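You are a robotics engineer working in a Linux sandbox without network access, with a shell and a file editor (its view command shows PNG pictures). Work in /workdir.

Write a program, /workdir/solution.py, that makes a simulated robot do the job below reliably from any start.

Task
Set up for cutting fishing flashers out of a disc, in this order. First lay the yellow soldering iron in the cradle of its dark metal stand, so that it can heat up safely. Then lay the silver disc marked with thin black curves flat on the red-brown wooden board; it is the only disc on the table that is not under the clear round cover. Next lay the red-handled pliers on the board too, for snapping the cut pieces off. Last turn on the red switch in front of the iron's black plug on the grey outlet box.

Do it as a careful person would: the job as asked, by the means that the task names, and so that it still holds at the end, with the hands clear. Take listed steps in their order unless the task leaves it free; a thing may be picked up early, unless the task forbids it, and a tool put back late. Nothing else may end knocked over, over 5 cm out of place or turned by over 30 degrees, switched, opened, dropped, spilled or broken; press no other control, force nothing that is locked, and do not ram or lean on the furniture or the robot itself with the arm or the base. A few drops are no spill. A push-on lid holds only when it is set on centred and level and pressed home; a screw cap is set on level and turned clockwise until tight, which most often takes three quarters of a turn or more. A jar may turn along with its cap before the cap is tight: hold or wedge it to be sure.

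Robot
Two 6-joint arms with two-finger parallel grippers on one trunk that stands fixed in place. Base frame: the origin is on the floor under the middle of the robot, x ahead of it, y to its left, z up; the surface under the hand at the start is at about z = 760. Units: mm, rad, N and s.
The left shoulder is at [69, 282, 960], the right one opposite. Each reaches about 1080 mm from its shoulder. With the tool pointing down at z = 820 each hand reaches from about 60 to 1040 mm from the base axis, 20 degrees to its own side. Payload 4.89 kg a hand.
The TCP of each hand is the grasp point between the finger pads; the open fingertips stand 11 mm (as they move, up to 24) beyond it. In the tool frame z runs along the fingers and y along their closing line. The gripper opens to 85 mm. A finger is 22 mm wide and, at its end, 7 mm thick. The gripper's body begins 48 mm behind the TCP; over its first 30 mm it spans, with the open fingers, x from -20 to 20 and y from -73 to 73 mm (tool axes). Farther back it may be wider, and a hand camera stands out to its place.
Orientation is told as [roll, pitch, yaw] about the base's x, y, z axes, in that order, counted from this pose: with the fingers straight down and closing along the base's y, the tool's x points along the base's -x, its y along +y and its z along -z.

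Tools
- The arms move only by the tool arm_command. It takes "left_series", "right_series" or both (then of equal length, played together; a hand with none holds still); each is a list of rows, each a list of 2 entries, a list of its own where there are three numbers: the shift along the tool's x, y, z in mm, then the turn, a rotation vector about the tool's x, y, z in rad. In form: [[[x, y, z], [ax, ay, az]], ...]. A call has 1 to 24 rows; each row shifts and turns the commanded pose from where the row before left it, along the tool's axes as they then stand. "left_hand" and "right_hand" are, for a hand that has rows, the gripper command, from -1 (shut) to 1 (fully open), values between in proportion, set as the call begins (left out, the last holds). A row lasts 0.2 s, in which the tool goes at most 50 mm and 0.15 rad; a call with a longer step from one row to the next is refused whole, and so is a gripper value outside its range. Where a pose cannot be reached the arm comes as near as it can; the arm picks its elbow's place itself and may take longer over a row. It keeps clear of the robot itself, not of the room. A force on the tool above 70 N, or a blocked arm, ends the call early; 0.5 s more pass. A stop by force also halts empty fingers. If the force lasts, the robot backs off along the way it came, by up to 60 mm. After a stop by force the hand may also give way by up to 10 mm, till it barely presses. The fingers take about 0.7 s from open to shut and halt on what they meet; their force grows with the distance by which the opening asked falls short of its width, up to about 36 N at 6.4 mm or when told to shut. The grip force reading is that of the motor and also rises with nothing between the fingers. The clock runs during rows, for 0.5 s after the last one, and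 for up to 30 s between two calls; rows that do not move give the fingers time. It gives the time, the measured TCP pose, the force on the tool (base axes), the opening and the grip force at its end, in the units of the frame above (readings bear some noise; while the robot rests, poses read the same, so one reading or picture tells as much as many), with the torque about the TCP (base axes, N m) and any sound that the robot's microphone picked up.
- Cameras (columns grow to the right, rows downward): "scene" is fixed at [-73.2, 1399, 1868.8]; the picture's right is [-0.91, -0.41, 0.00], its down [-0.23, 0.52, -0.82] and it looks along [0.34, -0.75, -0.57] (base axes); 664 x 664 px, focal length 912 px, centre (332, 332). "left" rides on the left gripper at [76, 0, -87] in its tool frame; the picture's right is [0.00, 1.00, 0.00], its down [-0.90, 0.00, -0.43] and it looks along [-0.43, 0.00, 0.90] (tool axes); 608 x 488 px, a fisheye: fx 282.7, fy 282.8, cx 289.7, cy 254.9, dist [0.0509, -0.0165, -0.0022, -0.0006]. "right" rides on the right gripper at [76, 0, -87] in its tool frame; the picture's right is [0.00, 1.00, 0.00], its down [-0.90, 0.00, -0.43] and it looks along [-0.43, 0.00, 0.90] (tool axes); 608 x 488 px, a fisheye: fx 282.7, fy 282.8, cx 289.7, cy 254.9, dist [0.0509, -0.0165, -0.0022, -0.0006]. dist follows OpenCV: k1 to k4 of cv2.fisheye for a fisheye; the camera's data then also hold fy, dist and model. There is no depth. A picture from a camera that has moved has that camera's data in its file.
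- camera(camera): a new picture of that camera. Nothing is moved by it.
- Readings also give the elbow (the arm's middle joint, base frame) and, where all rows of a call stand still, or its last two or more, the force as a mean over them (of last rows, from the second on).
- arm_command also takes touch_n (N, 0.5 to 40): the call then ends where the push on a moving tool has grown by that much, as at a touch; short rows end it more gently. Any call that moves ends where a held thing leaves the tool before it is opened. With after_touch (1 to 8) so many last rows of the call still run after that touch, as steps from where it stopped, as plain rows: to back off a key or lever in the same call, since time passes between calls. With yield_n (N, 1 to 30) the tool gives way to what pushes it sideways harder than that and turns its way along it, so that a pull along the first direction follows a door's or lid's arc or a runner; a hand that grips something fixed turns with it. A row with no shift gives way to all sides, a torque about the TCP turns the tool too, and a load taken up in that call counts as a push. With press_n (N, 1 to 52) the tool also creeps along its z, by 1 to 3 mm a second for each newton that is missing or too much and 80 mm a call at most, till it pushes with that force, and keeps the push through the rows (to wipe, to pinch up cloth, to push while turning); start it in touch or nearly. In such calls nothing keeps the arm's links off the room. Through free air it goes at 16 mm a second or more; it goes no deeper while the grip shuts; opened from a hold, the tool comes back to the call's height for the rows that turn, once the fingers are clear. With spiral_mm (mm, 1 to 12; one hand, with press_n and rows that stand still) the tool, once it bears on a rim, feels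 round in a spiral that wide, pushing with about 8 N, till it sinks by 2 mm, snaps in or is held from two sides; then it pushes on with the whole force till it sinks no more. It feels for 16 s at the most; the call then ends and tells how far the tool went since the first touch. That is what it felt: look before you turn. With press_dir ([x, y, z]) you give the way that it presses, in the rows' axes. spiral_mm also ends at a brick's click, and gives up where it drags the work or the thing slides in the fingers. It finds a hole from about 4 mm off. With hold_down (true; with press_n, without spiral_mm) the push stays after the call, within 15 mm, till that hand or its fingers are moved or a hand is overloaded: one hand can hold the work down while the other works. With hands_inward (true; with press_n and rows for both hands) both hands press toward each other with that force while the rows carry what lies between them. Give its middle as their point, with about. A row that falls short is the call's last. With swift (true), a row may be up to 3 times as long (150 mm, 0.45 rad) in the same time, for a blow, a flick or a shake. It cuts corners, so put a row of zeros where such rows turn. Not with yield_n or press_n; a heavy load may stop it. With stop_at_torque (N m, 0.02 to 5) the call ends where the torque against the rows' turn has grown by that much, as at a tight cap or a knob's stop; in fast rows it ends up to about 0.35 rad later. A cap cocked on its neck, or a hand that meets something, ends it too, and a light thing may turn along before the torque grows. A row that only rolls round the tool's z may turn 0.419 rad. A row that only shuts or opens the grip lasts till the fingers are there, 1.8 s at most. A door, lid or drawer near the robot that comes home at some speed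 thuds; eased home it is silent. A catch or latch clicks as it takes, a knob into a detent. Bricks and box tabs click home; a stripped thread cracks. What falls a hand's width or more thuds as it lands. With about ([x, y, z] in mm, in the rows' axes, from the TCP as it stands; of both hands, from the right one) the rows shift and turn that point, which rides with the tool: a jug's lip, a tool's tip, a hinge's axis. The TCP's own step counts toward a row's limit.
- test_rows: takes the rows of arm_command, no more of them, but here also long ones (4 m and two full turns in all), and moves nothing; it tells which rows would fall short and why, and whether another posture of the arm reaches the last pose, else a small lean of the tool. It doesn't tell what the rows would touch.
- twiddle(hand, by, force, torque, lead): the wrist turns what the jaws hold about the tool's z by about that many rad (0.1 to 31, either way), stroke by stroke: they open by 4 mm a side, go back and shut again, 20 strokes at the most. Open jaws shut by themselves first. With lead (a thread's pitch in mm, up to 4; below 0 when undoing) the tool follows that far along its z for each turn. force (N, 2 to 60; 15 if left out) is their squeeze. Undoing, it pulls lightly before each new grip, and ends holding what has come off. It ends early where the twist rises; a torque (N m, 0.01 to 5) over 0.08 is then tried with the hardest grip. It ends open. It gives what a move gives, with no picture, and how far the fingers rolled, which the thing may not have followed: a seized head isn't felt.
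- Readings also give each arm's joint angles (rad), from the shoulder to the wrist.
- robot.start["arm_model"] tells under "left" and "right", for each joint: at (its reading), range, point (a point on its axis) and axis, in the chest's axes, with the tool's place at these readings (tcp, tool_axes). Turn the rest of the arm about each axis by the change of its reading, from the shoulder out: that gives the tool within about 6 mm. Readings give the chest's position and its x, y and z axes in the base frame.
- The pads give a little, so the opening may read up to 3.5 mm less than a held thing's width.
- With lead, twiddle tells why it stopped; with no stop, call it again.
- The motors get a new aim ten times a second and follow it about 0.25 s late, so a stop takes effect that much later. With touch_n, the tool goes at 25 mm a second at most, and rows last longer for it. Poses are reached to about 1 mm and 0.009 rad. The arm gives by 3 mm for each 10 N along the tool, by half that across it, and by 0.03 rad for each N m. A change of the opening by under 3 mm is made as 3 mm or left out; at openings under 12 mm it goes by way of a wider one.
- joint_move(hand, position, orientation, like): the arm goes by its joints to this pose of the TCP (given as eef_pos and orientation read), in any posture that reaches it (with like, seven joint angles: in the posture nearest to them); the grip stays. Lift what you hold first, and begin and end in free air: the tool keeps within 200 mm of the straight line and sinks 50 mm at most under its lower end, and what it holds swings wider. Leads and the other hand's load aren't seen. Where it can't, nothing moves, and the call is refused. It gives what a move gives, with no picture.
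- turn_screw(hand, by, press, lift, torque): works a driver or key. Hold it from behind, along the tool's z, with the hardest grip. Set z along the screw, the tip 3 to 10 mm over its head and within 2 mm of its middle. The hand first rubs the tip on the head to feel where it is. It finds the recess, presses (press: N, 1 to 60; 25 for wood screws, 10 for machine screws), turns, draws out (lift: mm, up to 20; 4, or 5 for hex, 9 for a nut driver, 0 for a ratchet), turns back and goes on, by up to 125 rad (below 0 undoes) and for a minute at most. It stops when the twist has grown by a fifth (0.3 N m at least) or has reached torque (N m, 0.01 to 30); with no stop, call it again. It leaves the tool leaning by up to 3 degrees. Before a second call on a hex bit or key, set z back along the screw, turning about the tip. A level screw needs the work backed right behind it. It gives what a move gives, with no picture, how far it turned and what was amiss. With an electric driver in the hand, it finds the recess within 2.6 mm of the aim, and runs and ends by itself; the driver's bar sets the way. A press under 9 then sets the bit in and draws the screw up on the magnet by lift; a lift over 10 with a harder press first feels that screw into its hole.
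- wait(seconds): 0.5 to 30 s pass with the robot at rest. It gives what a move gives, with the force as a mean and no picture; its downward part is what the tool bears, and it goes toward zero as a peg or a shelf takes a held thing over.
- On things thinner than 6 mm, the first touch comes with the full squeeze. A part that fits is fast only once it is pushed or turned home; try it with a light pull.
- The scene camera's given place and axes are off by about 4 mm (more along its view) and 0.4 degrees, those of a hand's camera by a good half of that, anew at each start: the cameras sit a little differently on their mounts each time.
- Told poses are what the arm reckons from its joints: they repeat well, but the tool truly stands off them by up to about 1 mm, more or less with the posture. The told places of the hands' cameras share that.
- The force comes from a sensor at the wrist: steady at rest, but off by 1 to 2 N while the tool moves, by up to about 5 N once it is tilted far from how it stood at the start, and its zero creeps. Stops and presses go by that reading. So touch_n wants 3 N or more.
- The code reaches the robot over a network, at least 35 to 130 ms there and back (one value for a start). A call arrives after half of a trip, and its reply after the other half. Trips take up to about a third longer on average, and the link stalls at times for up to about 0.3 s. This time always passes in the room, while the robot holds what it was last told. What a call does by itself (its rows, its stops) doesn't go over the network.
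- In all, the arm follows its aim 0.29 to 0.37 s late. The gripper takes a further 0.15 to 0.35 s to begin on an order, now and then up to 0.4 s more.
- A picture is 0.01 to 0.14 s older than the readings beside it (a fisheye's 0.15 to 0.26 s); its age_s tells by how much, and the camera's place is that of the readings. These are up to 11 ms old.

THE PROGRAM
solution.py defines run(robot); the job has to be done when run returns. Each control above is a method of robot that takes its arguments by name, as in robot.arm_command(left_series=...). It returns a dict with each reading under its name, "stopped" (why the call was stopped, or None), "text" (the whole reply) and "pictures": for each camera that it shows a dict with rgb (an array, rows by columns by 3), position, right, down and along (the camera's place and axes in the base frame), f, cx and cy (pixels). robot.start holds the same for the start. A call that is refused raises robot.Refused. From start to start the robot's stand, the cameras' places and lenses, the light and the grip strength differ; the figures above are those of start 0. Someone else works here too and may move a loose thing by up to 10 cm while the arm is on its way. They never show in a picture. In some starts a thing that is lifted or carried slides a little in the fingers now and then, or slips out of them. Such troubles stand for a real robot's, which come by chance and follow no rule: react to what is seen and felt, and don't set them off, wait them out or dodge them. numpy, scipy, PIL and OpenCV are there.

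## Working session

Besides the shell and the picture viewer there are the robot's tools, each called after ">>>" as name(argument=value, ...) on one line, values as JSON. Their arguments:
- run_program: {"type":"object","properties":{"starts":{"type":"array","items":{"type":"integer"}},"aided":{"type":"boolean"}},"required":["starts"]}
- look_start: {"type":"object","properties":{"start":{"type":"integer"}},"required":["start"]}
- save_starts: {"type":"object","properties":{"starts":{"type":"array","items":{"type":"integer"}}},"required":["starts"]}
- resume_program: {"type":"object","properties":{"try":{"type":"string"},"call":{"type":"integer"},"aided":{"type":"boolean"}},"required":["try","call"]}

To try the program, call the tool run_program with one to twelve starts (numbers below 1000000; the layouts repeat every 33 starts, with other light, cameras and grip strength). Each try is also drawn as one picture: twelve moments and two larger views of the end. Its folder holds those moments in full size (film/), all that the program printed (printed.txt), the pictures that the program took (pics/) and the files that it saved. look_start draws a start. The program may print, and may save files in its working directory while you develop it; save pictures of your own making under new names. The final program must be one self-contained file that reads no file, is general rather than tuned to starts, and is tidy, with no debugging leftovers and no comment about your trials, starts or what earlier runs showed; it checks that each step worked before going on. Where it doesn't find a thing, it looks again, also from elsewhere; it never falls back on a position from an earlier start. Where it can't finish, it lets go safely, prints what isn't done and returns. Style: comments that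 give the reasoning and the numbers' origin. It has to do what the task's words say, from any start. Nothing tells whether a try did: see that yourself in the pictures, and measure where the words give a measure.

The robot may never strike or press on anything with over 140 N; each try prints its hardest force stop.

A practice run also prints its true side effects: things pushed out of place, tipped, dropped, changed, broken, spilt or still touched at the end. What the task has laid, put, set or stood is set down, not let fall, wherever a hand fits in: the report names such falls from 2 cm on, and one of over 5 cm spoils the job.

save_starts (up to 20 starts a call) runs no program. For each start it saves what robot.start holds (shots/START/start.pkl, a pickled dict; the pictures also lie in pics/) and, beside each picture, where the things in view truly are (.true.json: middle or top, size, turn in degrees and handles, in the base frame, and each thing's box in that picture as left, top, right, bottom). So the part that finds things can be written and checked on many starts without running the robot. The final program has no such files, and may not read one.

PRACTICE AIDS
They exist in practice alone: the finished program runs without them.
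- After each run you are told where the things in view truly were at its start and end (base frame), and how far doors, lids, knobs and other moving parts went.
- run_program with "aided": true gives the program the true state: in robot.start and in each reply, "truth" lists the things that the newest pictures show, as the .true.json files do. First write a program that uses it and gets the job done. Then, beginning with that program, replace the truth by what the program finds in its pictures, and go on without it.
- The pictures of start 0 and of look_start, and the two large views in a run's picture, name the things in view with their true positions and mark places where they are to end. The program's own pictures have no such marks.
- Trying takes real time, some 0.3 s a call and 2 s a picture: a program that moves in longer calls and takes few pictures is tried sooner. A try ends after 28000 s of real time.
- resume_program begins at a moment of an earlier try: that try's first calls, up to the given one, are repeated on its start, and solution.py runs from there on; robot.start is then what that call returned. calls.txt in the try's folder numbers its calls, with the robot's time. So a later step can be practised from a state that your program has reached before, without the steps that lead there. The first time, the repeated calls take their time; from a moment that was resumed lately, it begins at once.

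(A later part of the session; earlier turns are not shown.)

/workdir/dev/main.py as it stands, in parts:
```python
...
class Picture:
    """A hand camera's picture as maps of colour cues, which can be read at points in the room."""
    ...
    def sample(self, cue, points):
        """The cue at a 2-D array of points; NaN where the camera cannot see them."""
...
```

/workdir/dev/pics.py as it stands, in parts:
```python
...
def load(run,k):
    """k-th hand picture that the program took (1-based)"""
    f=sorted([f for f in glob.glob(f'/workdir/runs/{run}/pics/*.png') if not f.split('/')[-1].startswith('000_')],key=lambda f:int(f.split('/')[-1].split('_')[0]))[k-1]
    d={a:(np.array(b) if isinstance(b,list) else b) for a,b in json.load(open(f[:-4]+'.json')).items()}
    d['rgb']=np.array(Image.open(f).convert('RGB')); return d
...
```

>>> run_program(starts=[71,72,73,74,75,76,77,78,79,80,81,82])

```text
start 71: the program ran to its end; ended at 217 s after 112 calls; force stops 0; side effects: none; picture: runs/019_start71/film.png
truly, at the start (base frame, mm): soldering iron middle [712.0, 203.0, 782.0], turned -90.0 degrees; iron stand cradle top [500.0, 90.0, 784.0], turned -90.0 degrees; marked disc middle [410.0, 370.0, 847.0], turned -90.0 degrees; teak board middle [700.0, 435.0, 766.0], turned -90.0 degrees; pliers middle [623.0, -293.0, 768.0], turned -72.0 degrees; first outlet switch middle [751.0, -147.0, 802.0], turned to -14.0 degrees (shut -14.0, open 14.0); brass wool middle [605.0, -115.0, 785.0], turned -70.0 degrees; tip cleaner pot middle [605.0, -115.0, 779.0], turned -70.0 degrees; bead jar lid middle [410.0, 370.0, 839.0], turned -90.0 degrees; iron stand middle [500.0, 100.0, 787.0], turned -90.0 degrees; second outlet switch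 middle [751.0, -250.0, 802.0], turned to -14.0 degrees (shut -14.0, open 14.0); bead jar middle [410.0, 370.0, 801.0], turned -90.0 degrees; dusty carbon filter middle [919.0, 410.0, 854.0], turned -90.0 degrees; soldering iron plug middle [825.0, -147.0, 827.0], turned -90.0 degrees; fume fan switch middle [960.0, 370.0, 916.0], turned to -14.0 degrees (shut -14.0, open 14.0); fume fan middle [948.0, 410.0, 835.0], turned -90.0 degrees
truly, at the end (base frame, mm): soldering iron middle [499.0, 88.0, 801.0], turned -90.0 degrees; iron stand cradle top [499.0, 90.0, 784.0], turned -90.0 degrees; marked disc middle [669.0, 510.0, 773.0], turned -75.0 degrees; teak board middle [700.0, 435.0, 766.0], turned -90.0 degrees; pliers middle [644.0, 343.0, 780.0], turned -135.0 degrees; bead jar lid middle [410.0, 370.0, 839.0], turned -90.0 degrees; bead jar middle [410.0, 370.0, 801.0], turned -90.0 degrees; rinse bowl middle [676.0, -770.0, 901.0], turned -90.0 degrees; third outlet switch middle [751.0, -353.0, 802.0], turned to -14.0 degrees (shut -14.0, open 14.0); steel dish middle [615.0, 750.0, 771.0], turned -87.0 degrees; pierced flasher leaf middle [616.0, 750.0, 765.0], turned -85.0 degrees
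truly, parts that move: first outlet switch turns from -14 (shut) to 14 (open) degrees: -14 at the start, -14 to 14 on the way, 14 at the end; second outlet switch turns from -14 (shut) to 14 (open) degrees: -14 at the start, -14 to -14 on the way, -14 at the end; fume fan switch turns from -14 (shut) to 14 (open) degrees: -14 at the start, -14 to -14 on the way, -14 at the end; third outlet switch turns from -14 (shut) to 14 (open) degrees: -14 at the start, -14 to -14 on the way, -14 at the end
All done.

start 72: the program ran to its end; ended at 210 s after 111 calls; force stops 0; side effects: none; picture: runs/019_start72/film.png
truly, at the start (base frame, mm): soldering iron middle [712.0, 53.0, 782.0], turned -90.0 degrees; iron stand cradle top [500.0, -60.0, 784.0], turned -90.0 degrees; marked disc middle [410.0, 220.0, 847.0], turned -90.0 degrees; teak board middle [700.0, 285.0, 766.0], turned -90.0 degrees; pliers middle [623.0, -443.0, 768.0], turned -72.0 degrees; first outlet switch middle [751.0, -297.0, 802.0], turned to -14.0 degrees (shut -14.0, open 14.0); bead jar lid middle [410.0, 220.0, 839.0], turned -90.0 degrees; brass wool middle [605.0, -265.0, 785.0], turned -70.0 degrees; soldering iron plug middle [825.0, -297.0, 827.0], turned -90.0 degrees; dusty carbon filter middle [919.0, 260.0, 854.0], turned -90.0 degrees; tip cleaner pot middle [605.0, -265.0, 779.0], turned -70.0 degrees; fume fan switch middle [960.0, 220.0, 916.0], turned to -14.0 degrees (shut -14.0, open 14.0); bead jar middle [410.0, 220.0, 801.0], turned -90.0 degrees; second outlet switch middle [751.0, -400.0, 802.0], turned to -14.0 degrees (shut -14.0, open 14.0); fume fan middle [948.0, 260.0, 835.0], turned -90.0 degrees; fume fan plug middle [825.0,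 -400.0, 827.0], turned -90.0 degrees
truly, at the end (base frame, mm): soldering iron middle [500.0, -67.0, 801.0], turned -90.0 degrees; iron stand cradle top [500.0, -60.0, 784.0], turned -90.0 degrees; marked disc middle [670.0, 357.0, 773.0], turned -75.0 degrees; teak board middle [700.0, 285.0, 766.0], turned -90.0 degrees; pliers middle [649.0, 196.0, 780.0], turned -135.0 degrees; first outlet switch middle [753.0, -297.0, 802.0], turned to 14.0 degrees (shut -14.0, open 14.0); bead jar lid middle [410.0, 220.0, 839.0], turned -90.0 degrees; bead jar middle [410.0, 220.0, 801.0], turned -90.0 degrees; steel dish middle [615.0, 600.0, 771.0], turned -87.0 degrees; pierced flasher leaf middle [616.0, 600.0, 765.0], turned -85.0 degrees; brass wool middle [606.0, -266.0, 785.0], turned -71.0 degrees; tip cleaner pot middle [605.0, -265.0, 779.0], turned -70.0 degrees; third outlet switch middle [751.0, -503.0, 802.0], turned to -14.0 degrees (shut -14.0, open 14.0); second outlet switch middle [751.0, -400.0, 802.0], turned to -14.0 degrees (shut -14.0, open 14.0); rough flasher leaf middle [615.0, 734.0, 761.0], turned -70.0 degrees; spindle cover middle [765.0, 585.0, 788.0], turned -90.0 degrees
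truly, parts that move: first outlet switch turns from -14 (shut) to 14 (open) degrees: -14 at the start, -14 to 14 on the way, 14 at the end; fume fan switch turns from -14 (shut) to 14 (open) degrees: -14 at the start, -14 to -14 on the way, -14 at the end; second outlet switch turns from -14 (shut) to 14 (open) degrees: -14 at the start, -14 to -14 on the way, -14 at the end; third outlet switch turns from -14 (shut) to 14 (open) degrees: -14 at the start, -14 to -14 on the way, -14 at the end; right tackle box latch turns from 0 (shut) to 80 (open) degrees: -0 at the start, -0 to -0 on the way, -0 at the end
All done.

start 73: the program ran to its end; ended at 704 s after 506 calls; force stops 0; side effects: pliers was dropped, not set down; pliers was let fall 7 cm into its place; picture: runs/019_start73/film.png
truly, at the start (base frame, mm): soldering iron middle [762.0, 153.0, 782.0], turned -90.0 degrees; iron stand cradle top [550.0, 40.0, 784.0], turned -90.0 degrees; marked disc middle [460.0, 320.0, 847.0], turned -90.0 degrees; teak board middle [750.0, 385.0, 766.0], turned -90.0 degrees; pliers middle [673.0, -343.0, 768.0], turned -72.0 degrees; first outlet switch middle [801.0, -197.0, 802.0], turned to -14.0 degrees (shut -14.0, open 14.0); bead jar lid middle [460.0, 320.0, 839.0], turned -90.0 degrees; bead jar middle [460.0, 320.0, 801.0], turned -90.0 degrees; brass wool middle [655.0, -165.0, 785.0], turned -70.0 degrees; tip cleaner pot middle [655.0, -165.0, 779.0], turned -70.0 degrees; iron stand middle [550.0, 50.0, 787.0], turned -90.0 degrees; second outlet switch middle [801.0, -300.0, 802.0], turned to -14.0 degrees (shut -14.0, open 14.0); soldering iron plug middle [875.0, -197.0, 827.0], turned -90.0 degrees; fume fan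 plug middle [875.0, -300.0, 827.0], turned -90.0 degrees; third outlet switch middle [801.0, -403.0, 802.0], turned to -14.0 degrees (shut -14.0, open 14.0)
truly, at the end (base frame, mm): soldering iron middle [550.0, 28.0, 800.0], turned -90.0 degrees; iron stand cradle top [550.0, 40.0, 784.0], turned -90.0 degrees; marked disc middle [716.0, 459.0, 773.0], turned -75.0 degrees; teak board middle [750.0, 385.0, 766.0], turned -90.0 degrees; pliers middle [736.0, -176.0, 768.0], turned -105.0 degrees; first outlet switch middle [801.0, -197.0, 802.0], turned to -14.0 degrees (shut -14.0, open 14.0); bead jar lid middle [460.0, 320.0, 839.0], turned -90.0 degrees; bead jar middle [460.0, 320.0, 801.0], turned -90.0 degrees; steel dish middle [665.0, 700.0, 771.0], turned -87.0 degrees; pierced flasher leaf middle [666.0, 700.0, 765.0], turned -85.0 degrees
truly, parts that move: first outlet switch turns from -14 (shut) to 14 (open) degrees: -14 at the start, -14 to -14 on the way, -14 at the end; second outlet switch turns from -14 (shut) to 14 (open) degrees: -14 at the start, -14 to -14 on the way, -14 at the end; third outlet switch turns from -14 (shut) to 14 (open) degrees: -14 at the start, -14 to -14 on the way, -14 at the end; fume fan switch turns from -14 (shut) to 14 (open) degrees: -14 at the start, -14 to -14 on the way, -14 at the end; right tackle box latch turns from 0 (shut) to 80 (open) degrees: -0 at the start, -0 to -0 on the way, -0 at the end
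Setback while trying to lay the pliers on the board: it slipped out of the fingers.
Setback while trying to lay the pliers on the board: the pliers could not be gripped.
Setback while trying to lay the pliers on the board: the pliers could not be gripped.
Setback while trying to lay the pliers on the board: the pliers could not be gripped.
Setback while trying to lay the pliers on the board: the pliers could not be gripped.
Setback while trying to lay the pliers on the board: the pliers could not be gripped.
Not done: lay the pliers on the board; turn on the iron's switch.

start 74: the program ran to its end; ended at 206 s after 112 calls; force stops 0; side effects: none; picture: runs/019_start74/film.png
truly, at the start (base frame, mm): soldering iron middle [712.0, 153.0, 782.0], turned -90.0 degrees; iron stand cradle top [500.0, 40.0, 784.0], turned -90.0 degrees; marked disc middle [410.0, 320.0, 847.0], turned -90.0 degrees; teak board middle [700.0, 385.0, 766.0], turned -90.0 degrees; pliers middle [623.0, -343.0, 768.0], turned -72.0 degrees; first outlet switch middle [751.0, -197.0, 802.0], turned to -14.0 degrees (shut -14.0, open 14.0); bead jar lid middle [410.0, 320.0, 839.0], turned -90.0 degrees; bead jar middle [410.0, 320.0, 801.0], turned -90.0 degrees; second outlet switch middle [751.0, -300.0, 802.0], turned to -14.0 degrees (shut -14.0, open 14.0); soldering iron plug middle [825.0, -197.0, 827.0], turned -90.0 degrees; brass wool middle [605.0, -165.0, 785.0], turned -70.0 degrees; fume fan plug middle [825.0, -300.0, 827.0], turned -90.0 degrees; tip cleaner pot middle [605.0, -165.0, 779.0], turned -70.0 degrees; third outlet switch middle [751.0, -403.0, 802.0], turned to -14.0 degrees (shut -14.0, open 14.0); dusty carbon filter middle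 [919.0, 360.0, 854.0], turned -90.0 degrees; fume fan switch middle [960.0, 320.0, 916.0], turned to -14.0 degrees (shut -14.0, open 14.0)
truly, at the end (base frame, mm): soldering iron middle [500.0, 33.0, 801.0], turned -90.0 degrees; iron stand cradle top [500.0, 40.0, 784.0], turned -90.0 degrees; marked disc middle [668.0, 459.0, 773.0], turned -76.0 degrees; teak board middle [700.0, 385.0, 766.0], turned -90.0 degrees; pliers middle [645.0, 291.0, 780.0], turned -135.0 degrees; first outlet switch middle [753.0, -197.0, 802.0], turned to 14.0 degrees (shut -14.0, open 14.0); bead jar lid middle [410.0, 320.0, 839.0], turned -90.0 degrees; bead jar middle [410.0, 320.0, 801.0], turned -90.0 degrees; steel dish middle [615.0, 700.0, 771.0], turned -87.0 degrees; pierced flasher leaf middle [616.0, 700.0, 765.0], turned -85.0 degrees; third outlet switch middle [751.0, -403.0, 802.0], turned to -14.0 degrees (shut -14.0, open 14.0)
truly, parts that move: first outlet switch turns from -14 (shut) to 14 (open) degrees: -14 at the start, -14 to 14 on the way, 14 at the end; second outlet switch turns from -14 (shut) to 14 (open) degrees: -14 at the start, -14 to -14 on the way, -14 at the end; third outlet switch turns from -14 (shut) to 14 (open) degrees: -14 at the start, -14 to -14 on the way, -14 at the end; fume fan switch turns from -14 (shut) to 14 (open) degrees: -14 at the start, -14 to -14 on the way, -14 at the end; right tackle box latch turns from 0 (shut) to 80 (open) degrees: -0 at the start, -0 to -0 on the way, -0 at the end
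All done.

start 75: the program ran to its end; ended at 209 s after 112 calls; force stops 0; side effects: none; picture: runs/019_start75/film.png
truly, at the start (base frame, mm): soldering iron middle [762.0, 103.0, 782.0], turned -90.0 degrees; iron stand cradle top [550.0, -10.0, 784.0], turned -90.0 degrees; marked disc middle [460.0, 270.0, 847.0], turned -90.0 degrees; teak board middle [750.0, 335.0, 766.0], turned -90.0 degrees; pliers middle [673.0, -393.0, 768.0], turned -72.0 degrees; first outlet switch middle [801.0, -247.0, 802.0], turned to -14.0 degrees (shut -14.0, open 14.0); brass wool middle [655.0, -215.0, 785.0], turned -70.0 degrees; tip cleaner pot middle [655.0, -215.0, 779.0], turned -70.0 degrees; bead jar lid middle [460.0, 270.0, 839.0], turned -90.0 degrees; soldering iron plug middle [875.0, -247.0, 827.0], turned -90.0 degrees; bead jar middle [460.0, 270.0, 801.0], turned -90.0 degrees; second outlet switch middle [801.0, -350.0, 802.0], turned to -14.0 degrees (shut -14.0, open 14.0); fume fan plug middle [875.0, -350.0, 827.0], turned -90.0 degrees; iron stand middle [550.0, 0.0, 787.0], turned -90.0 degrees; third outlet switch middle [801.0, -453.0, 802.0], turned to -14.0 degrees (shut -14.0, open 14.0); soldering iron cord middle [943.0, -112.0, 784.0]
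truly, at the end (base frame, mm): soldering iron middle [550.0, -14.0, 801.0], turned -90.0 degrees; iron stand cradle top [550.0, -10.0, 784.0], turned -90.0 degrees; marked disc middle [716.0, 408.0, 773.0], turned -75.0 degrees; teak board middle [750.0, 335.0, 766.0], turned -90.0 degrees; pliers middle [700.0, 243.0, 780.0], turned -135.0 degrees; bead jar lid middle [460.0, 270.0, 839.0], turned -90.0 degrees; bead jar middle [460.0, 270.0, 801.0], turned -90.0 degrees; steel dish middle [665.0, 650.0, 771.0], turned -87.0 degrees; pierced flasher leaf middle [666.0, 650.0, 765.0], turned -85.0 degrees; brass wool middle [656.0, -215.0, 785.0], turned -71.0 degrees; tip cleaner pot middle [655.0, -215.0, 779.0], turned -70.0 degrees
truly, parts that move: first outlet switch turns from -14 (shut) to 14 (open) degrees: -14 at the start, -14 to 14 on the way, 14 at the end; second outlet switch turns from -14 (shut) to 14 (open) degrees: -14 at the start, -14 to -14 on the way, -14 at the end; third outlet switch turns from -14 (shut) to 14 (open) degrees: -14 at the start, -14 to -14 on the way, -14 at the end; fume fan switch turns from -14 (shut) to 14 (open) degrees: -14 at the start, -14 to -14 on the way, -14 at the end; right tackle box latch turns from 0 (shut) to 80 (open) degrees: -0 at the start, -0 to -0 on the way, -0 at the end
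All done.

start 76: the program ran to its end; ended at 201 s after 111 calls; force stops 0; side effects: none; picture: runs/019_start76/film.png
truly, at the start (base frame, mm): soldering iron middle [712.0, 103.0, 782.0], turned -90.0 degrees; iron stand cradle top [500.0, -10.0, 784.0], turned -90.0 degrees; marked disc middle [410.0, 270.0, 847.0], turned -90.0 degrees; teak board middle [700.0, 335.0, 766.0], turned -90.0 degrees; pliers middle [623.0, -393.0, 768.0], turned -72.0 degrees; first outlet switch middle [751.0, -247.0, 802.0], turned to -14.0 degrees (shut -14.0, open 14.0); second outlet switch middle [751.0, -350.0, 802.0], turned to -14.0 degrees (shut -14.0, open 14.0); fume fan plug middle [825.0, -350.0, 827.0], turned -90.0 degrees; soldering iron plug middle [825.0, -247.0, 827.0], turned -90.0 degrees; third outlet switch middle [751.0, -453.0, 802.0], turned to -14.0 degrees (shut -14.0, open 14.0); brass wool middle [605.0, -215.0, 785.0], turned -70.0 degrees; bead jar lid middle [410.0, 270.0, 839.0], turned -90.0 degrees; tip cleaner pot middle [605.0, -215.0, 779.0], turned -70.0 degrees; bead jar middle [410.0, 270.0, 801.0], turned -90.0 degrees; soldering iron cord middle [893.0, -112.0, 784.0]; iron stand middle [500.0, 0.0, 787.0], turned -90.0 degrees
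truly, at the end (base frame, mm): soldering iron middle [500.0, -18.0, 801.0], turned -90.0 degrees; iron stand cradle top [500.0, -10.0, 784.0], turned -90.0 degrees; marked disc middle [666.0, 406.0, 773.0], turned -75.0 degrees; teak board middle [700.0, 335.0, 766.0], turned -90.0 degrees; pliers middle [647.0, 242.0, 780.0], turned -134.0 degrees; bead jar lid middle [410.0, 270.0, 839.0], turned -90.0 degrees; bead jar middle [410.0, 270.0, 801.0], turned -90.0 degrees; steel dish middle [615.0, 650.0, 771.0], turned -87.0 degrees; pierced flasher leaf middle [616.0, 650.0, 765.0], turned -85.0 degrees; third outlet switch middle [751.0, -453.0, 802.0], turned to -14.0 degrees (shut -14.0, open 14.0); brass wool middle [605.0, -215.0, 785.0], turned -70.0 degrees; tip cleaner pot middle [605.0, -215.0, 779.0], turned -70.0 degrees; second outlet switch middle [751.0, -350.0, 802.0], turned to -14.0 degrees (shut -14.0, open 14.0)
truly, parts that move: first outlet switch turns from -14 (shut) to 14 (open) degrees: -14 at the start, -14 to 14 on the way, 14 at the end; second outlet switch turns from -14 (shut) to 14 (open) degrees: -14 at the start, -14 to -14 on the way, -14 at the end; third outlet switch turns from -14 (shut) to 14 (open) degrees: -14 at the start, -14 to -14 on the way, -14 at the end; fume fan switch turns from -14 (shut) to 14 (open) degrees: -14 at the start, -14 to -14 on the way, -14 at the end
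All done.

start 77: the program ran to its end; ended at 201 s after 111 calls; force stops 0; side effects: none; picture: runs/019_start77/film.png
truly, at the start (base frame, mm): soldering iron middle [662.0, 103.0, 782.0], turned -90.0 degrees; iron stand cradle top [450.0, -10.0, 784.0], turned -90.0 degrees; marked disc middle [360.0, 270.0, 847.0], turned -90.0 degrees; teak board middle [650.0, 335.0, 766.0], turned -90.0 degrees; pliers middle [573.0, -393.0, 768.0], turned -72.0 degrees; first outlet switch middle [701.0, -247.0, 802.0], turned to -14.0 degrees (shut -14.0, open 14.0); second outlet switch middle [701.0, -350.0, 802.0], turned to -14.0 degrees (shut -14.0, open 14.0); soldering iron plug middle [775.0, -247.0, 827.0], turned -90.0 degrees; brass wool middle [555.0, -215.0, 785.0], turned -70.0 degrees; fume fan plug middle [775.0, -350.0, 827.0], turned -90.0 degrees; tip cleaner pot middle [555.0, -215.0, 779.0], turned -70.0 degrees; third outlet switch middle [701.0, -453.0, 802.0], turned to -14.0 degrees (shut -14.0, open 14.0); fume fan switch middle [910.0, 270.0, 916.0], turned to -14.0 degrees (shut -14.0, open 14.0); dusty carbon filter middle [869.0, 310.0, 854.0], turned -90.0 degrees; fume fan middle [898.0, 310.0, 835.0], turned -90.0 degrees; bead jar lid middle [360.0, 270.0, 839.0], turned -90.0 degrees
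truly, at the end (base frame, mm): soldering iron middle [450.0, -15.0, 801.0], turned -90.0 degrees; iron stand cradle top [450.0, -10.0, 784.0], turned -90.0 degrees; marked disc middle [619.0, 411.0, 773.0], turned -75.0 degrees; teak board middle [650.0, 335.0, 766.0], turned -90.0 degrees; pliers middle [597.0, 244.0, 780.0], turned -135.0 degrees; first outlet switch middle [703.0, -247.0, 802.0], turned to 14.0 degrees (shut -14.0, open 14.0); bead jar lid middle [360.0, 270.0, 839.0], turned -90.0 degrees; bead jar middle [360.0, 270.0, 801.0], turned -90.0 degrees; steel dish middle [565.0, 650.0, 771.0], turned -87.0 degrees; pierced flasher leaf middle [566.0, 650.0, 765.0], turned -85.0 degrees; third outlet switch middle [701.0, -453.0, 802.0], turned to -14.0 degrees (shut -14.0, open 14.0); second outlet switch middle [701.0, -350.0, 802.0], turned to -14.0 degrees (shut -14.0, open 14.0); brass wool middle [555.0, -215.0, 785.0], turned -70.0 degrees; tip cleaner pot middle [555.0, -215.0, 779.0], turned -70.0 degrees; spindle cover middle [715.0, 635.0, 788.0], turned -90.0 degrees; spare disc middle [715.0, 635.0, 771.0], turned -16.0 degrees
truly, parts that move: first outlet switch turns from -14 (shut) to 14 (open) degrees: -14 at the start, -14 to 14 on the way, 14 at the end; second outlet switch turns from -14 (shut) to 14 (open) degrees: -14 at the start, -14 to -14 on the way, -14 at the end; third outlet switch turns from -14 (shut) to 14 (open) degrees: -14 at the start, -14 to -14 on the way, -14 at the end; fume fan switch turns from -14 (shut) to 14 (open) degrees: -14 at the start, -14 to -14 on the way, -14 at the end; right tackle box latch turns from 0 (shut) to 80 (open) degrees: -0 at the start, -0 to -0 on the way, -0 at the end
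All done.

start 78: the program ran to its end; ended at 215 s after 113 calls; force stops 0; side effects: none; picture: runs/019_start78/film.png
truly, at the start (base frame, mm): soldering iron middle [762.0, 3.0, 782.0], turned -90.0 degrees; iron stand cradle top [550.0, -110.0, 784.0], turned -90.0 degrees; marked disc middle [460.0, 170.0, 847.0], turned -90.0 degrees; teak board middle [750.0, 235.0, 766.0], turned -90.0 degrees; pliers middle [673.0, -493.0, 768.0], turned -72.0 degrees; first outlet switch middle [801.0, -347.0, 802.0], turned to -14.0 degrees (shut -14.0, open 14.0); bead jar lid middle [460.0, 170.0, 839.0], turned -90.0 degrees; bead jar middle [460.0, 170.0, 801.0], turned -90.0 degrees; brass wool middle [655.0, -315.0, 785.0], turned -70.0 degrees; tip cleaner pot middle [655.0, -315.0, 779.0], turned -70.0 degrees; iron stand middle [550.0, -100.0, 787.0], turned -90.0 degrees; second outlet switch middle [801.0, -450.0, 802.0], turned to -14.0 degrees (shut -14.0, open 14.0); soldering iron plug middle [875.0, -347.0, 827.0], turned -90.0 degrees; fume fan plug middle [875.0, -450.0, 827.0], turned -90.0 degrees; third outlet switch middle [801.0, -553.0, 802.0], turned to -14.0 degrees (shut -14.0, open 14.0); soldering iron cord middle [943.0, -212.0, 784.0]
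truly, at the end (base frame, mm): soldering iron middle [550.0, -116.0, 801.0], turned -90.0 degrees; iron stand cradle top [550.0, -110.0, 784.0], turned -90.0 degrees; marked disc middle [715.0, 307.0, 773.0], turned -75.0 degrees; teak board middle [750.0, 235.0, 766.0], turned -90.0 degrees; pliers middle [698.0, 146.0, 780.0], turned -135.0 degrees; first outlet switch middle [803.0, -347.0, 802.0], turned to 14.0 degrees (shut -14.0, open 14.0); bead jar lid middle [460.0, 170.0, 839.0], turned -90.0 degrees; steel dish middle [665.0, 550.0, 771.0], turned -87.0 degrees; pierced flasher leaf middle [666.0, 550.0, 765.0], turned -85.0 degrees; brass wool middle [655.0, -315.0, 785.0], turned -70.0 degrees; tip cleaner pot middle [655.0, -315.0, 779.0], turned -70.0 degrees; bead jar middle [460.0, 170.0, 801.0], turned -90.0 degrees; rough flasher leaf middle [665.0, 684.0, 761.0], turned -70.0 degrees
truly, parts that move: first outlet switch turns from -14 (shut) to 14 (open) degrees: -14 at the start, -14 to 14 on the way, 14 at the end; second outlet switch turns from -14 (shut) to 14 (open) degrees: -14 at the start, -14 to -14 on the way, -14 at the end; third outlet switch turns from -14 (shut) to 14 (open) degrees: -14 at the start, -14 to -14 on the way, -14 at the end; fume fan switch turns from -14 (shut) to 14 (open) degrees: -14 at the start, -14 to -14 on the way, -14 at the end
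All done.

start 79: the program ran to its end; ended at 212 s after 115 calls; force stops 0; side effects: none; picture: runs/019_start79/film.png
truly, at the start (base frame, mm): soldering iron middle [812.0, 53.0, 782.0], turned -90.0 degrees; iron stand cradle top [600.0, -60.0, 784.0], turned -90.0 degrees; marked disc middle [510.0, 220.0, 847.0], turned -90.0 degrees; teak board middle [800.0, 285.0, 766.0], turned -90.0 degrees; pliers middle [723.0, -443.0, 768.0], turned -72.0 degrees; first outlet switch middle [851.0, -297.0, 802.0], turned to -14.0 degrees (shut -14.0, open 14.0); bead jar lid middle [510.0, 220.0, 839.0], turned -90.0 degrees; bead jar middle [510.0, 220.0, 801.0], turned -90.0 degrees; brass wool middle [705.0, -265.0, 785.0], turned -70.0 degrees; tip cleaner pot middle [705.0, -265.0, 779.0], turned -70.0 degrees; iron stand middle [600.0, -50.0, 787.0], turned -90.0 degrees; second outlet switch middle [851.0, -400.0, 802.0], turned to -14.0 degrees (shut -14.0, open 14.0); soldering iron plug middle [925.0, -297.0, 827.0], turned -90.0 degrees; fume fan plug middle [925.0, -400.0, 827.0], turned -90.0 degrees; third outlet switch middle [851.0, -503.0, 802.0], turned to -14.0 degrees (shut -14.0, open 14.0)
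truly, at the end (base frame, mm): soldering iron middle [600.0, -67.0, 801.0], turned -90.0 degrees; iron stand cradle top [600.0, -60.0, 784.0], turned -90.0 degrees; marked disc middle [767.0, 356.0, 773.0], turned -75.0 degrees; teak board middle [800.0, 285.0, 766.0], turned -90.0 degrees; pliers middle [746.0, 188.0, 780.0], turned -135.0 degrees; first outlet switch middle [853.0, -297.0, 802.0], turned to 14.0 degrees (shut -14.0, open 14.0); bead jar lid middle [510.0, 220.0, 839.0], turned -90.0 degrees; bead jar middle [510.0, 220.0, 801.0], turned -90.0 degrees; steel dish middle [715.0, 600.0, 771.0], turned -87.0 degrees; pierced flasher leaf middle [716.0, 600.0, 765.0], turned -85.0 degrees; brass wool middle [705.0, -265.0, 785.0], turned -70.0 degrees
truly, parts that move: first outlet switch turns from -14 (shut) to 14 (open) degrees: -14 at the start, -14 to 14 on the way, 14 at the end; second outlet switch turns from -14 (shut) to 14 (open) degrees: -14 at the start, -14 to -14 on the way, -14 at the end; third outlet switch turns from -14 (shut) to 14 (open) degrees: -14 at the start, -14 to -14 on the way, -14 at the end; fume fan switch turns from -14 (shut) to 14 (open) degrees: -14 at the start, -14 to -14 on the way, -14 at the end; right tackle box latch turns from 0 (shut) to 80 (open) degrees: -0 at the start, -0 to -0 on the way, -0 at the end
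All done.

start 80: the program ran to its end; ended at 206 s after 111 calls; force stops 0; side effects: none; picture: runs/019_start80/film.png
truly, at the start (base frame, mm): soldering iron middle [762.0, 53.0, 782.0], turned -90.0 degrees; iron stand cradle top [550.0, -60.0, 784.0], turned -90.0 degrees; marked disc middle [460.0, 220.0, 847.0], turned -90.0 degrees; teak board middle [750.0, 285.0, 766.0], turned -90.0 degrees; pliers middle [673.0, -443.0, 768.0], turned -72.0 degrees; first outlet switch middle [801.0, -297.0, 802.0], turned to -14.0 degrees (shut -14.0, open 14.0); brass wool middle [655.0, -265.0, 785.0], turned -70.0 degrees; tip cleaner pot middle [655.0, -265.0, 779.0], turned -70.0 degrees; second outlet switch middle [801.0, -400.0, 802.0], turned to -14.0 degrees (shut -14.0, open 14.0); soldering iron plug middle [875.0, -297.0, 827.0], turned -90.0 degrees; fume fan plug middle [875.0, -400.0, 827.0], turned -90.0 degrees; bead jar lid middle [460.0, 220.0, 839.0], turned -90.0 degrees; third outlet switch middle [801.0, -503.0, 802.0], turned to -14.0 degrees (shut -14.0, open 14.0); bead jar middle [460.0, 220.0, 801.0], turned -90.0 degrees; iron stand middle [550.0, -50.0, 787.0], turned -90.0 degrees; soldering iron cord middle [943.0, -162.0, 784.0]
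truly, at the end (base frame, mm): soldering iron middle [550.0, -67.0, 801.0], turned -90.0 degrees; iron stand cradle top [550.0, -60.0, 784.0], turned -90.0 degrees; marked disc middle [714.0, 354.0, 773.0], turned -75.0 degrees; teak board middle [750.0, 285.0, 766.0], turned -90.0 degrees; pliers middle [696.0, 188.0, 780.0], turned -135.0 degrees; first outlet switch middle [803.0, -297.0, 802.0], turned to 14.0 degrees (shut -14.0, open 14.0); bead jar lid middle [460.0, 220.0, 839.0], turned -90.0 degrees; bead jar middle [460.0, 220.0, 801.0], turned -90.0 degrees; steel dish middle [665.0, 600.0, 771.0], turned -87.0 degrees; pierced flasher leaf middle [666.0, 600.0, 765.0], turned -85.0 degrees; brass wool middle [655.0, -265.0, 785.0], turned -70.0 degrees; tip cleaner pot middle [655.0, -265.0, 779.0], turned -70.0 degrees
truly, parts that move: first outlet switch turns from -14 (shut) to 14 (open) degrees: -14 at the start, -14 to 14 on the way, 14 at the end; second outlet switch turns from -14 (shut) to 14 (open) degrees: -14 at the start, -14 to -14 on the way, -14 at the end; third outlet switch turns from -14 (shut) to 14 (open) degrees: -14 at the start, -14 to -14 on the way, -14 at the end; fume fan switch turns from -14 (shut) to 14 (open) degrees: -14 at the start, -14 to -14 on the way, -14 at the end
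All done.

start 81: the program ran to its end; ended at 211 s after 111 calls; force stops 0; side effects: none; picture: runs/019_start81/film.png
truly, at the start (base frame, mm): soldering iron middle [712.0, 203.0, 782.0], turned -90.0 degrees; iron stand cradle top [500.0, 90.0, 784.0], turned -90.0 degrees; marked disc middle [410.0, 370.0, 847.0], turned -90.0 degrees; teak board middle [700.0, 435.0, 766.0], turned -90.0 degrees; pliers middle [623.0, -293.0, 768.0], turned -72.0 degrees; first outlet switch middle [751.0, -147.0, 802.0], turned to -14.0 degrees (shut -14.0, open 14.0); bead jar lid middle [410.0, 370.0, 839.0], turned -90.0 degrees; bead jar middle [410.0, 370.0, 801.0], turned -90.0 degrees; brass wool middle [605.0, -115.0, 785.0], turned -70.0 degrees; tip cleaner pot middle [605.0, -115.0, 779.0], turned -70.0 degrees; soldering iron plug middle [825.0, -147.0, 827.0], turned -90.0 degrees; second outlet switch middle [751.0, -250.0, 802.0], turned to -14.0 degrees (shut -14.0, open 14.0); fume fan plug middle [825.0, -250.0, 827.0], turned -90.0 degrees; iron stand middle [500.0, 100.0, 787.0], turned -90.0 degrees; third outlet switch middle [751.0, -353.0, 802.0], turned to -14.0 degrees (shut -14.0, open 14.0); soldering iron cord middle [893.0, -12.0, 784.0]
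truly, at the end (base frame, mm): soldering iron middle [501.0, 87.0, 801.0], turned -89.0 degrees; iron stand cradle top [500.0, 90.0, 784.0], turned -90.0 degrees; marked disc middle [668.0, 506.0, 773.0], turned -75.0 degrees; teak board middle [700.0, 435.0, 766.0], turned -90.0 degrees; pliers middle [652.0, 344.0, 780.0], turned -134.0 degrees; first outlet switch middle [753.0, -147.0, 802.0], turned to 14.0 degrees (shut -14.0, open 14.0); bead jar lid middle [410.0, 370.0, 839.0], turned -90.0 degrees; bead jar middle [410.0, 370.0, 801.0], turned -90.0 degrees; rinse bowl middle [676.0, -770.0, 901.0], turned -90.0 degrees; third outlet switch middle [751.0, -353.0, 802.0], turned to -14.0 degrees (shut -14.0, open 14.0); steel dish middle [615.0, 750.0, 771.0], turned -87.0 degrees; pierced flasher leaf middle [616.0, 750.0, 765.0], turned -85.0 degrees
truly, parts that move: first outlet switch turns from -14 (shut) to 14 (open) degrees: -14 at the start, -14 to 14 on the way, 14 at the end; second outlet switch turns from -14 (shut) to 14 (open) degrees: -14 at the start, -14 to -14 on the way, -14 at the end; third outlet switch turns from -14 (shut) to 14 (open) degrees: -14 at the start, -14 to -14 on the way, -14 at the end; fume fan switch turns from -14 (shut) to 14 (open) degrees: -14 at the start, -14 to -14 on the way, -14 at the end; right tackle box latch turns from 0 (shut) to 80 (open) degrees: -0 at the start, -0 to -0 on the way, -0 at the end
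All done.

start 82: the program ran to its end; ended at 202 s after 111 calls; force stops 0; side effects: none; picture: runs/019_start82/film.png
truly, at the start (base frame, mm): soldering iron middle [712.0, 53.0, 782.0], turned -90.0 degrees; iron stand cradle top [500.0, -60.0, 784.0], turned -90.0 degrees; marked disc middle [410.0, 220.0, 847.0], turned -90.0 degrees; teak board middle [700.0, 285.0, 766.0], turned -90.0 degrees; pliers middle [623.0, -443.0, 768.0], turned -72.0 degrees; first outlet switch middle [751.0, -297.0, 802.0], turned to -14.0 degrees (shut -14.0, open 14.0); bead jar lid middle [410.0, 220.0, 839.0], turned -90.0 degrees; brass wool middle [605.0, -265.0, 785.0], turned -70.0 degrees; tip cleaner pot middle [605.0, -265.0, 779.0], turned -70.0 degrees; soldering iron plug middle [825.0, -297.0, 827.0], turned -90.0 degrees; bead jar middle [410.0, 220.0, 801.0], turned -90.0 degrees; second outlet switch middle [751.0, -400.0, 802.0], turned to -14.0 degrees (shut -14.0, open 14.0); fume fan plug middle [825.0, -400.0, 827.0], turned -90.0 degrees; iron stand middle [500.0, -50.0, 787.0], turned -90.0 degrees; third outlet switch middle [751.0, -503.0, 802.0], turned to -14.0 degrees (shut -14.0, open 14.0); dusty carbon filter middle [919.0, 260.0, 854.0], turned -90.0 degrees
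truly, at the end (base frame, mm): soldering iron middle [501.0, -62.0, 801.0], turned -89.0 degrees; iron stand cradle top [500.0, -60.0, 784.0], turned -90.0 degrees; marked disc middle [668.0, 357.0, 773.0], turned -75.0 degrees; teak board middle [700.0, 285.0, 766.0], turned -90.0 degrees; pliers middle [650.0, 196.0, 780.0], turned -136.0 degrees; first outlet switch middle [753.0, -297.0, 802.0], turned to 14.0 degrees (shut -14.0, open 14.0); bead jar lid middle [410.0, 220.0, 839.0], turned -90.0 degrees; bead jar middle [410.0, 220.0, 801.0], turned -90.0 degrees; steel dish middle [615.0, 600.0, 771.0], turned -87.0 degrees; pierced flasher leaf middle [616.0, 600.0, 765.0], turned -85.0 degrees; brass wool middle [605.0, -265.0, 785.0], turned -70.0 degrees; tip cleaner pot middle [605.0, -265.0, 779.0], turned -70.0 degrees; third outlet switch middle [751.0, -503.0, 802.0], turned to -14.0 degrees (shut -14.0, open 14.0); second outlet switch middle [751.0, -400.0, 802.0], turned to -14.0 degrees (shut -14.0, open 14.0); rough flasher leaf middle [615.0, 734.0, 761.0], turned -70.0 degrees; spindle cover middle [765.0, 585.0, 788.0], turned -90.0 degrees
truly, parts that move: first outlet switch turns from -14 (shut) to 14 (open) degrees: -14 at the start, -14 to 14 on the way, 14 at the end; second outlet switch turns from -14 (shut) to 14 (open) degrees: -14 at the start, -14 to -14 on the way, -14 at the end; third outlet switch turns from -14 (shut) to 14 (open) degrees: -14 at the start, -14 to -14 on the way, -14 at the end; fume fan switch turns from -14 (shut) to 14 (open) degrees: -14 at the start, -14 to -14 on the way, -14 at the end
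All done.
```

```bash
cd /workdir; n=$(grep -n SETBACK runs/019_start73/log.txt | head -1 | cut -d: -f1); sed -n "$((n-5)),$((n+32))p" runs/019_start73/log.txt | cut -c1-200; grep -h -A1 "SETBACK it slipped" runs/01[5689]_*/log.txt | grep move | cut -c1-170
```

```text
 144.4 R PICTURE 21 w 80.6
 144.4   refine pliers [680.0 -339.1 768.0 -72.1deg sp0.00] -> [679.6 -339.6 768.0 -72.1deg sp-0.00] s=0.99
 144.4   refine pliers [679.6 -339.6 768.0 -72.1deg sp-0.00] -> [679.7 -339.8 768.0 -72.1deg sp-0.00] s=0.99
 146.8 R grip 0 -> 51.3 F [0.9 0.9 0.4] 
 148.8 R move [ 678.3 -335.   875. ] [  0.  -17.3 107.5] {'step': 20} err [-0.1  0.2  0.7] F [ 1.   0.5 -1.6] w 51.3 el 1.66  
 151.0 SETBACK it slipped out of the fingers
 151.0 R move [703.3 291.2 875. ] [  0.  -17.2  45.4] {'step': 30} err [ -16.  -385.6   -0.5] F [0.3 0.8 0.5] w 40.7 el 1.58  stopped in row 9 (right hand): the held thing left the tool; the comma
 151.9 R grip 0 -> 0.0 F [0.4 0.5 0.7] 
 153.2 R move [687.3 -94.3 920. ] [ -0.1 -16.8  83.9] {'step': 25} err [ 0.1 -0.4  0. ] F [ 0.5  0.5 -0.3] w 0.0 el 1.54  
 156.8 R move [ 420. -480. 1050.] [0. 0. 0.] {'opening': 85.0} err [-0.3  0.5  0.5] F [ 1.   0.3 -0.8] w 85.1 el 2.09  
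 159.3 L move [ 695.4  385.7 1126.5] [  0.  -14.3  -3.1] {'opening': 85.0} err [ 0.4 -1.3 -0.5] F [-0.7 -0.6 -0.3] w 85.1 el 1.50  
 159.3 L PICTURE 22 w 85.1
 159.3   search wooden board 130 [744.2 382.3 772.0 90.2deg] s=0.97
 162.0 L move [ 420.  480. 1050.] [0. 0. 0.] {'opening': 85.0} err [ 0.1  0.7 -0.4] F [ 0.3 -0.9  0.1] w 85.1 el 2.10  
 164.8 R move [ 735.6 -339.8  931. ] [0. 0. 0.] {'opening': 85.0} err [ 0.5 -1.2  0.5] F [ 1.  -0.2 -0.3] w 85.1 el 1.47  
 164.8 R PICTURE 23 w 85.1
 164.8   search pliers 130 [729.0 -177.1 768.0 -105.0deg sp0.00] s=0.91
 168.1 R move [ 738.  -173.8  952.5] [  0.  -14.3  19.9] {'opening': 85.0} err [ 0.3 -0.2 -0.2] F [ 0.2 -0.4  0. ] w 85.1 el 1.54  
 168.1 R PICTURE 24 w 85.1
 168.1   search pliers 130 [728.5 -174.3 768.0 -105.0deg sp-0.00] s=0.82
 168.1   refine pliers [728.5 -174.3 768.0 -105.0deg sp-0.00] -> [728.2 -174.4 768.0 -105.2deg sp-0.00] s=0.82
 172.2 R move [ 729.6 -169.6  920. ] [  0.  -17.2 434.8] {'opening': 80} err [0.2 0.1 0.2] F [0.2 0.5 0.8] w 80.6 el 1.52  
 173.5 R move [ 729.6 -169.6  854. ] [  0.  -17.2 434.8] {} err [-0.6 -0.2  0.1] F [0.1 0.8 0.8] w 80.6 el 1.58  
 173.5 R PICTURE 25 w 80.6
 173.5   refine pliers [728.2 -174.4 768.0 -105.2deg sp-0.00] -> [728.4 -173.1 768.0 -105.3deg sp0.00] s=0.93
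 173.5   refine pliers [728.4 -173.1 768.0 -105.3deg sp0.00] -> [728.6 -172.9 768.0 -105.1deg sp0.00] s=0.94
 176.6 R move [ 729.9 -168.1  784. ] [  0.  -17.2 434.9] {'step': 5, 'touch': 4} err [-0.6 -0.4 29. ] F [-0.4  0.5  1.6] w 80.6 el 1.60  stopped in row 11 (right hand): the force on the tool changed b
 177.7 R move [ 729.3 -168.5  819. ] [  0.3 -17.3  74.8] {} err [ 0.3 -0.1  0.2] F [-0.3  0.8 -0.2] w 80.6 el 1.60  
 177.7 R PICTURE 26 w 80.6
 177.7   refine pliers [728.6 -172.9 768.0 -105.1deg sp0.00] -> [728.4 -172.3 768.0 -105.1deg sp0.00] s=0.99
 177.7   refine pliers [728.4 -172.3 768.0 -105.1deg sp0.00] -> [728.3 -172.8 768.0 -105.1deg sp0.00] s=0.99
 179.0 R grip 80 -> 80.6 F [-0.4  0.7 -0.3] 
 180.3 R move [ 729.6 -168.5  854. ] [  0.1 -17.4  74.9] {'step': 20} err [0.1 0.3 0.1] F [-0.6  0.   0.3] w 80.6 el 1.58  
 181.8 R move [ 729.7 -168.2  920. ] [  0.1 -17.4  74.9] {} err [ 0.   0.1 -0.2] F [0.3 1.  0.5] w 80.6 el 1.52  
 187.3 R move [ 732.2 -158.3  920. ] [  0.  -17.2 254.9] {'opening': 80} err [ 0.3 -0.1 -0.9] F [ 0.3 -0.6 -1.3] w 80.6 el 1.15  
 188.8 R move [ 732.2 -158.3  854. ] [  0.  -17.2 254.9] {} err [-0.5 -0.5  0.2] F [ 0.6 -1.  -1.1] w 80.6 el 1.22  
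 188.8 R PICTURE 27 w 80.6
 188.8   refine pliers [728.3 -172.8 768.0 -105.1deg sp0.00] -> [725.8 -179.5 768.0 -105.3deg sp0.00] s=0.96
 158.3 R move [705.  295.6 875. ] [  0.  -17.2  44.6] {'step': 30} err [  -4.6 -114.7    0.5] F [ 0.7 -0.2 -0.4] w 20.4 el 1.03  stopped in row 19 (right hand): the held 
 265.7 R move [705.3 293.7 875. ] [  0.  -17.2  44.6] {'step': 30} err [-0.6 -5.9 -0.5] F [ 0.3 -0.3 -0.4] w 4.4 el 0.52  stopped in row 5 (right hand): the held thing le
 162.0 R move [ 683.5 -388.8  875. ] [  0.  -17.2 108. ] {'step': 20} err [-0.3  0.1 -9.5] F [-1.3 -1.  -0.2] w 21.2 el 1.65  stopped in row 5 (right hand): the held thin
 151.4 R move [ 678. -486.  875.] [ -0.3 -17.  107.7] {'step': 20} err [-0.1  0.4 -0.5] F [-1.2  0.2 -0.7] w 38.8 el 1.62  stopped in row 6 (right hand): the held thing l
 179.9 R move [ 681.9 -483.2  875. ] [ -0.3 -17.5 105.6] {'step': 20} err [-0.4  0.2 -3.9] F [-1.3 -0.1 -0.3] w 40.5 el 1.62  stopped in row 5 (right hand): the held thin
  36.6 L move [813.2  42.9 865. ] [ -0.1  -0.1 -90.5] {'step': 20} err [ 0.5 -0.1  0. ] F [0.5 0.4 0.2] w 0.0 el 0.84  stopped in row 5 (left hand): the held thing left t
 222.1 R move [ 662.3 -423.3  875. ] [  0.1 -17.4  84.6] {'step': 20} err [ -0.3   0.1 -18.4] F [-0.6  0.6 -0.1] w 25.6 el 1.82  stopped in row 5 (right hand): the held t
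 152.2 R move [657.2 189.2 875. ] [  0.  -17.2  45.1] {'step': 30} err [ -5.3 -88.9   1.3] F [ 0.3  0.9 -0.4] w 9.6 el 1.41  stopped in row 19 (right hand): the held thin
  37.0 L move [761.1 144.8 865. ] [  0.2   0.4 -89.4] {'step': 20} err [ 0.1  0.3 -0.6] F [ 0.5 -0.3 -0.8] w 0.0 el 1.27  stopped in row 5 (left hand): the held thing lef
 174.5 R move [ 679.3 -338.2  875. ] [  0.  -16.9 108. ] {'step': 20} err [ 0.1  0.  -0.1] F [-0.2 -0.9 -0.3] w 31.2 el 1.66  stopped in row 6 (right hand): the held thin
 141.4 R move [ 680.2 -487.4  875. ] [  0.1 -17.  108. ] {'step': 20} err [-0.2 -0.3  0. ] F [-0.6  0.6 -0.1] w 40.0 el 1.61  stopped in row 6 (right hand): the held thin
 151.0 R move [703.3 291.2 875. ] [  0.  -17.2  45.4] {'step': 30} err [ -16.  -385.6   -0.5] F [0.3 0.8 0.5] w 40.7 el 1.58  stopped in row 9 (right hand): the held thin
```

```bash
cd /workdir && cat > dev/t_top.py <<'EOF'
import sys,numpy as np,cv2
sys.path.insert(0,'/workdir/dev')
import main as M, pics
from PIL import Image
run='018_start66'
L=[l for l in open(f'/workdir/runs/{run}/log.txt') if 'PICTURE' in l]
ks=[int(l.split()[3]) for l in L if l.split()[1]=='R'][:2]
xs=np.arange(900,240,-1.0); ys=np.arange(420,-560,-1.0)
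g=np.stack(np.broadcast_arrays(xs[:,None],ys,765.0),-1)
out=None
for k in (ks[1],ks[0],10):
    s=pics.load(run,k); p=M.Picture(s,85.)
    for c in range(3): p.cues[str(c)]=s['rgb'][...,c].astype(np.float32)
    im=np.stack([p.sample(str(c),g) for c in range(3)],-1)
    if k!=10: im[:,ys>90]=np.nan
    out=im if out is None else np.where(np.isnan(out),im,out)
out=np.nan_to_num(out).astype(np.uint8).copy()
pt=lambda x,y:(int(420-y),int(900-x))
for a,b in zip([(623,-393),(395,-230),(395,110)],[(395,-230),(395,110),(655,240)]): cv2.line(out,pt(*a),pt(*b),(0,0,255),2)
cv2.line(out,pt(623,-393),pt(655,240),(255,0,0),1)
Image.fromarray(out).save('/workdir/out/a.png')
EOF
python3 dev/t_top.py
```

```text
(no output)
```

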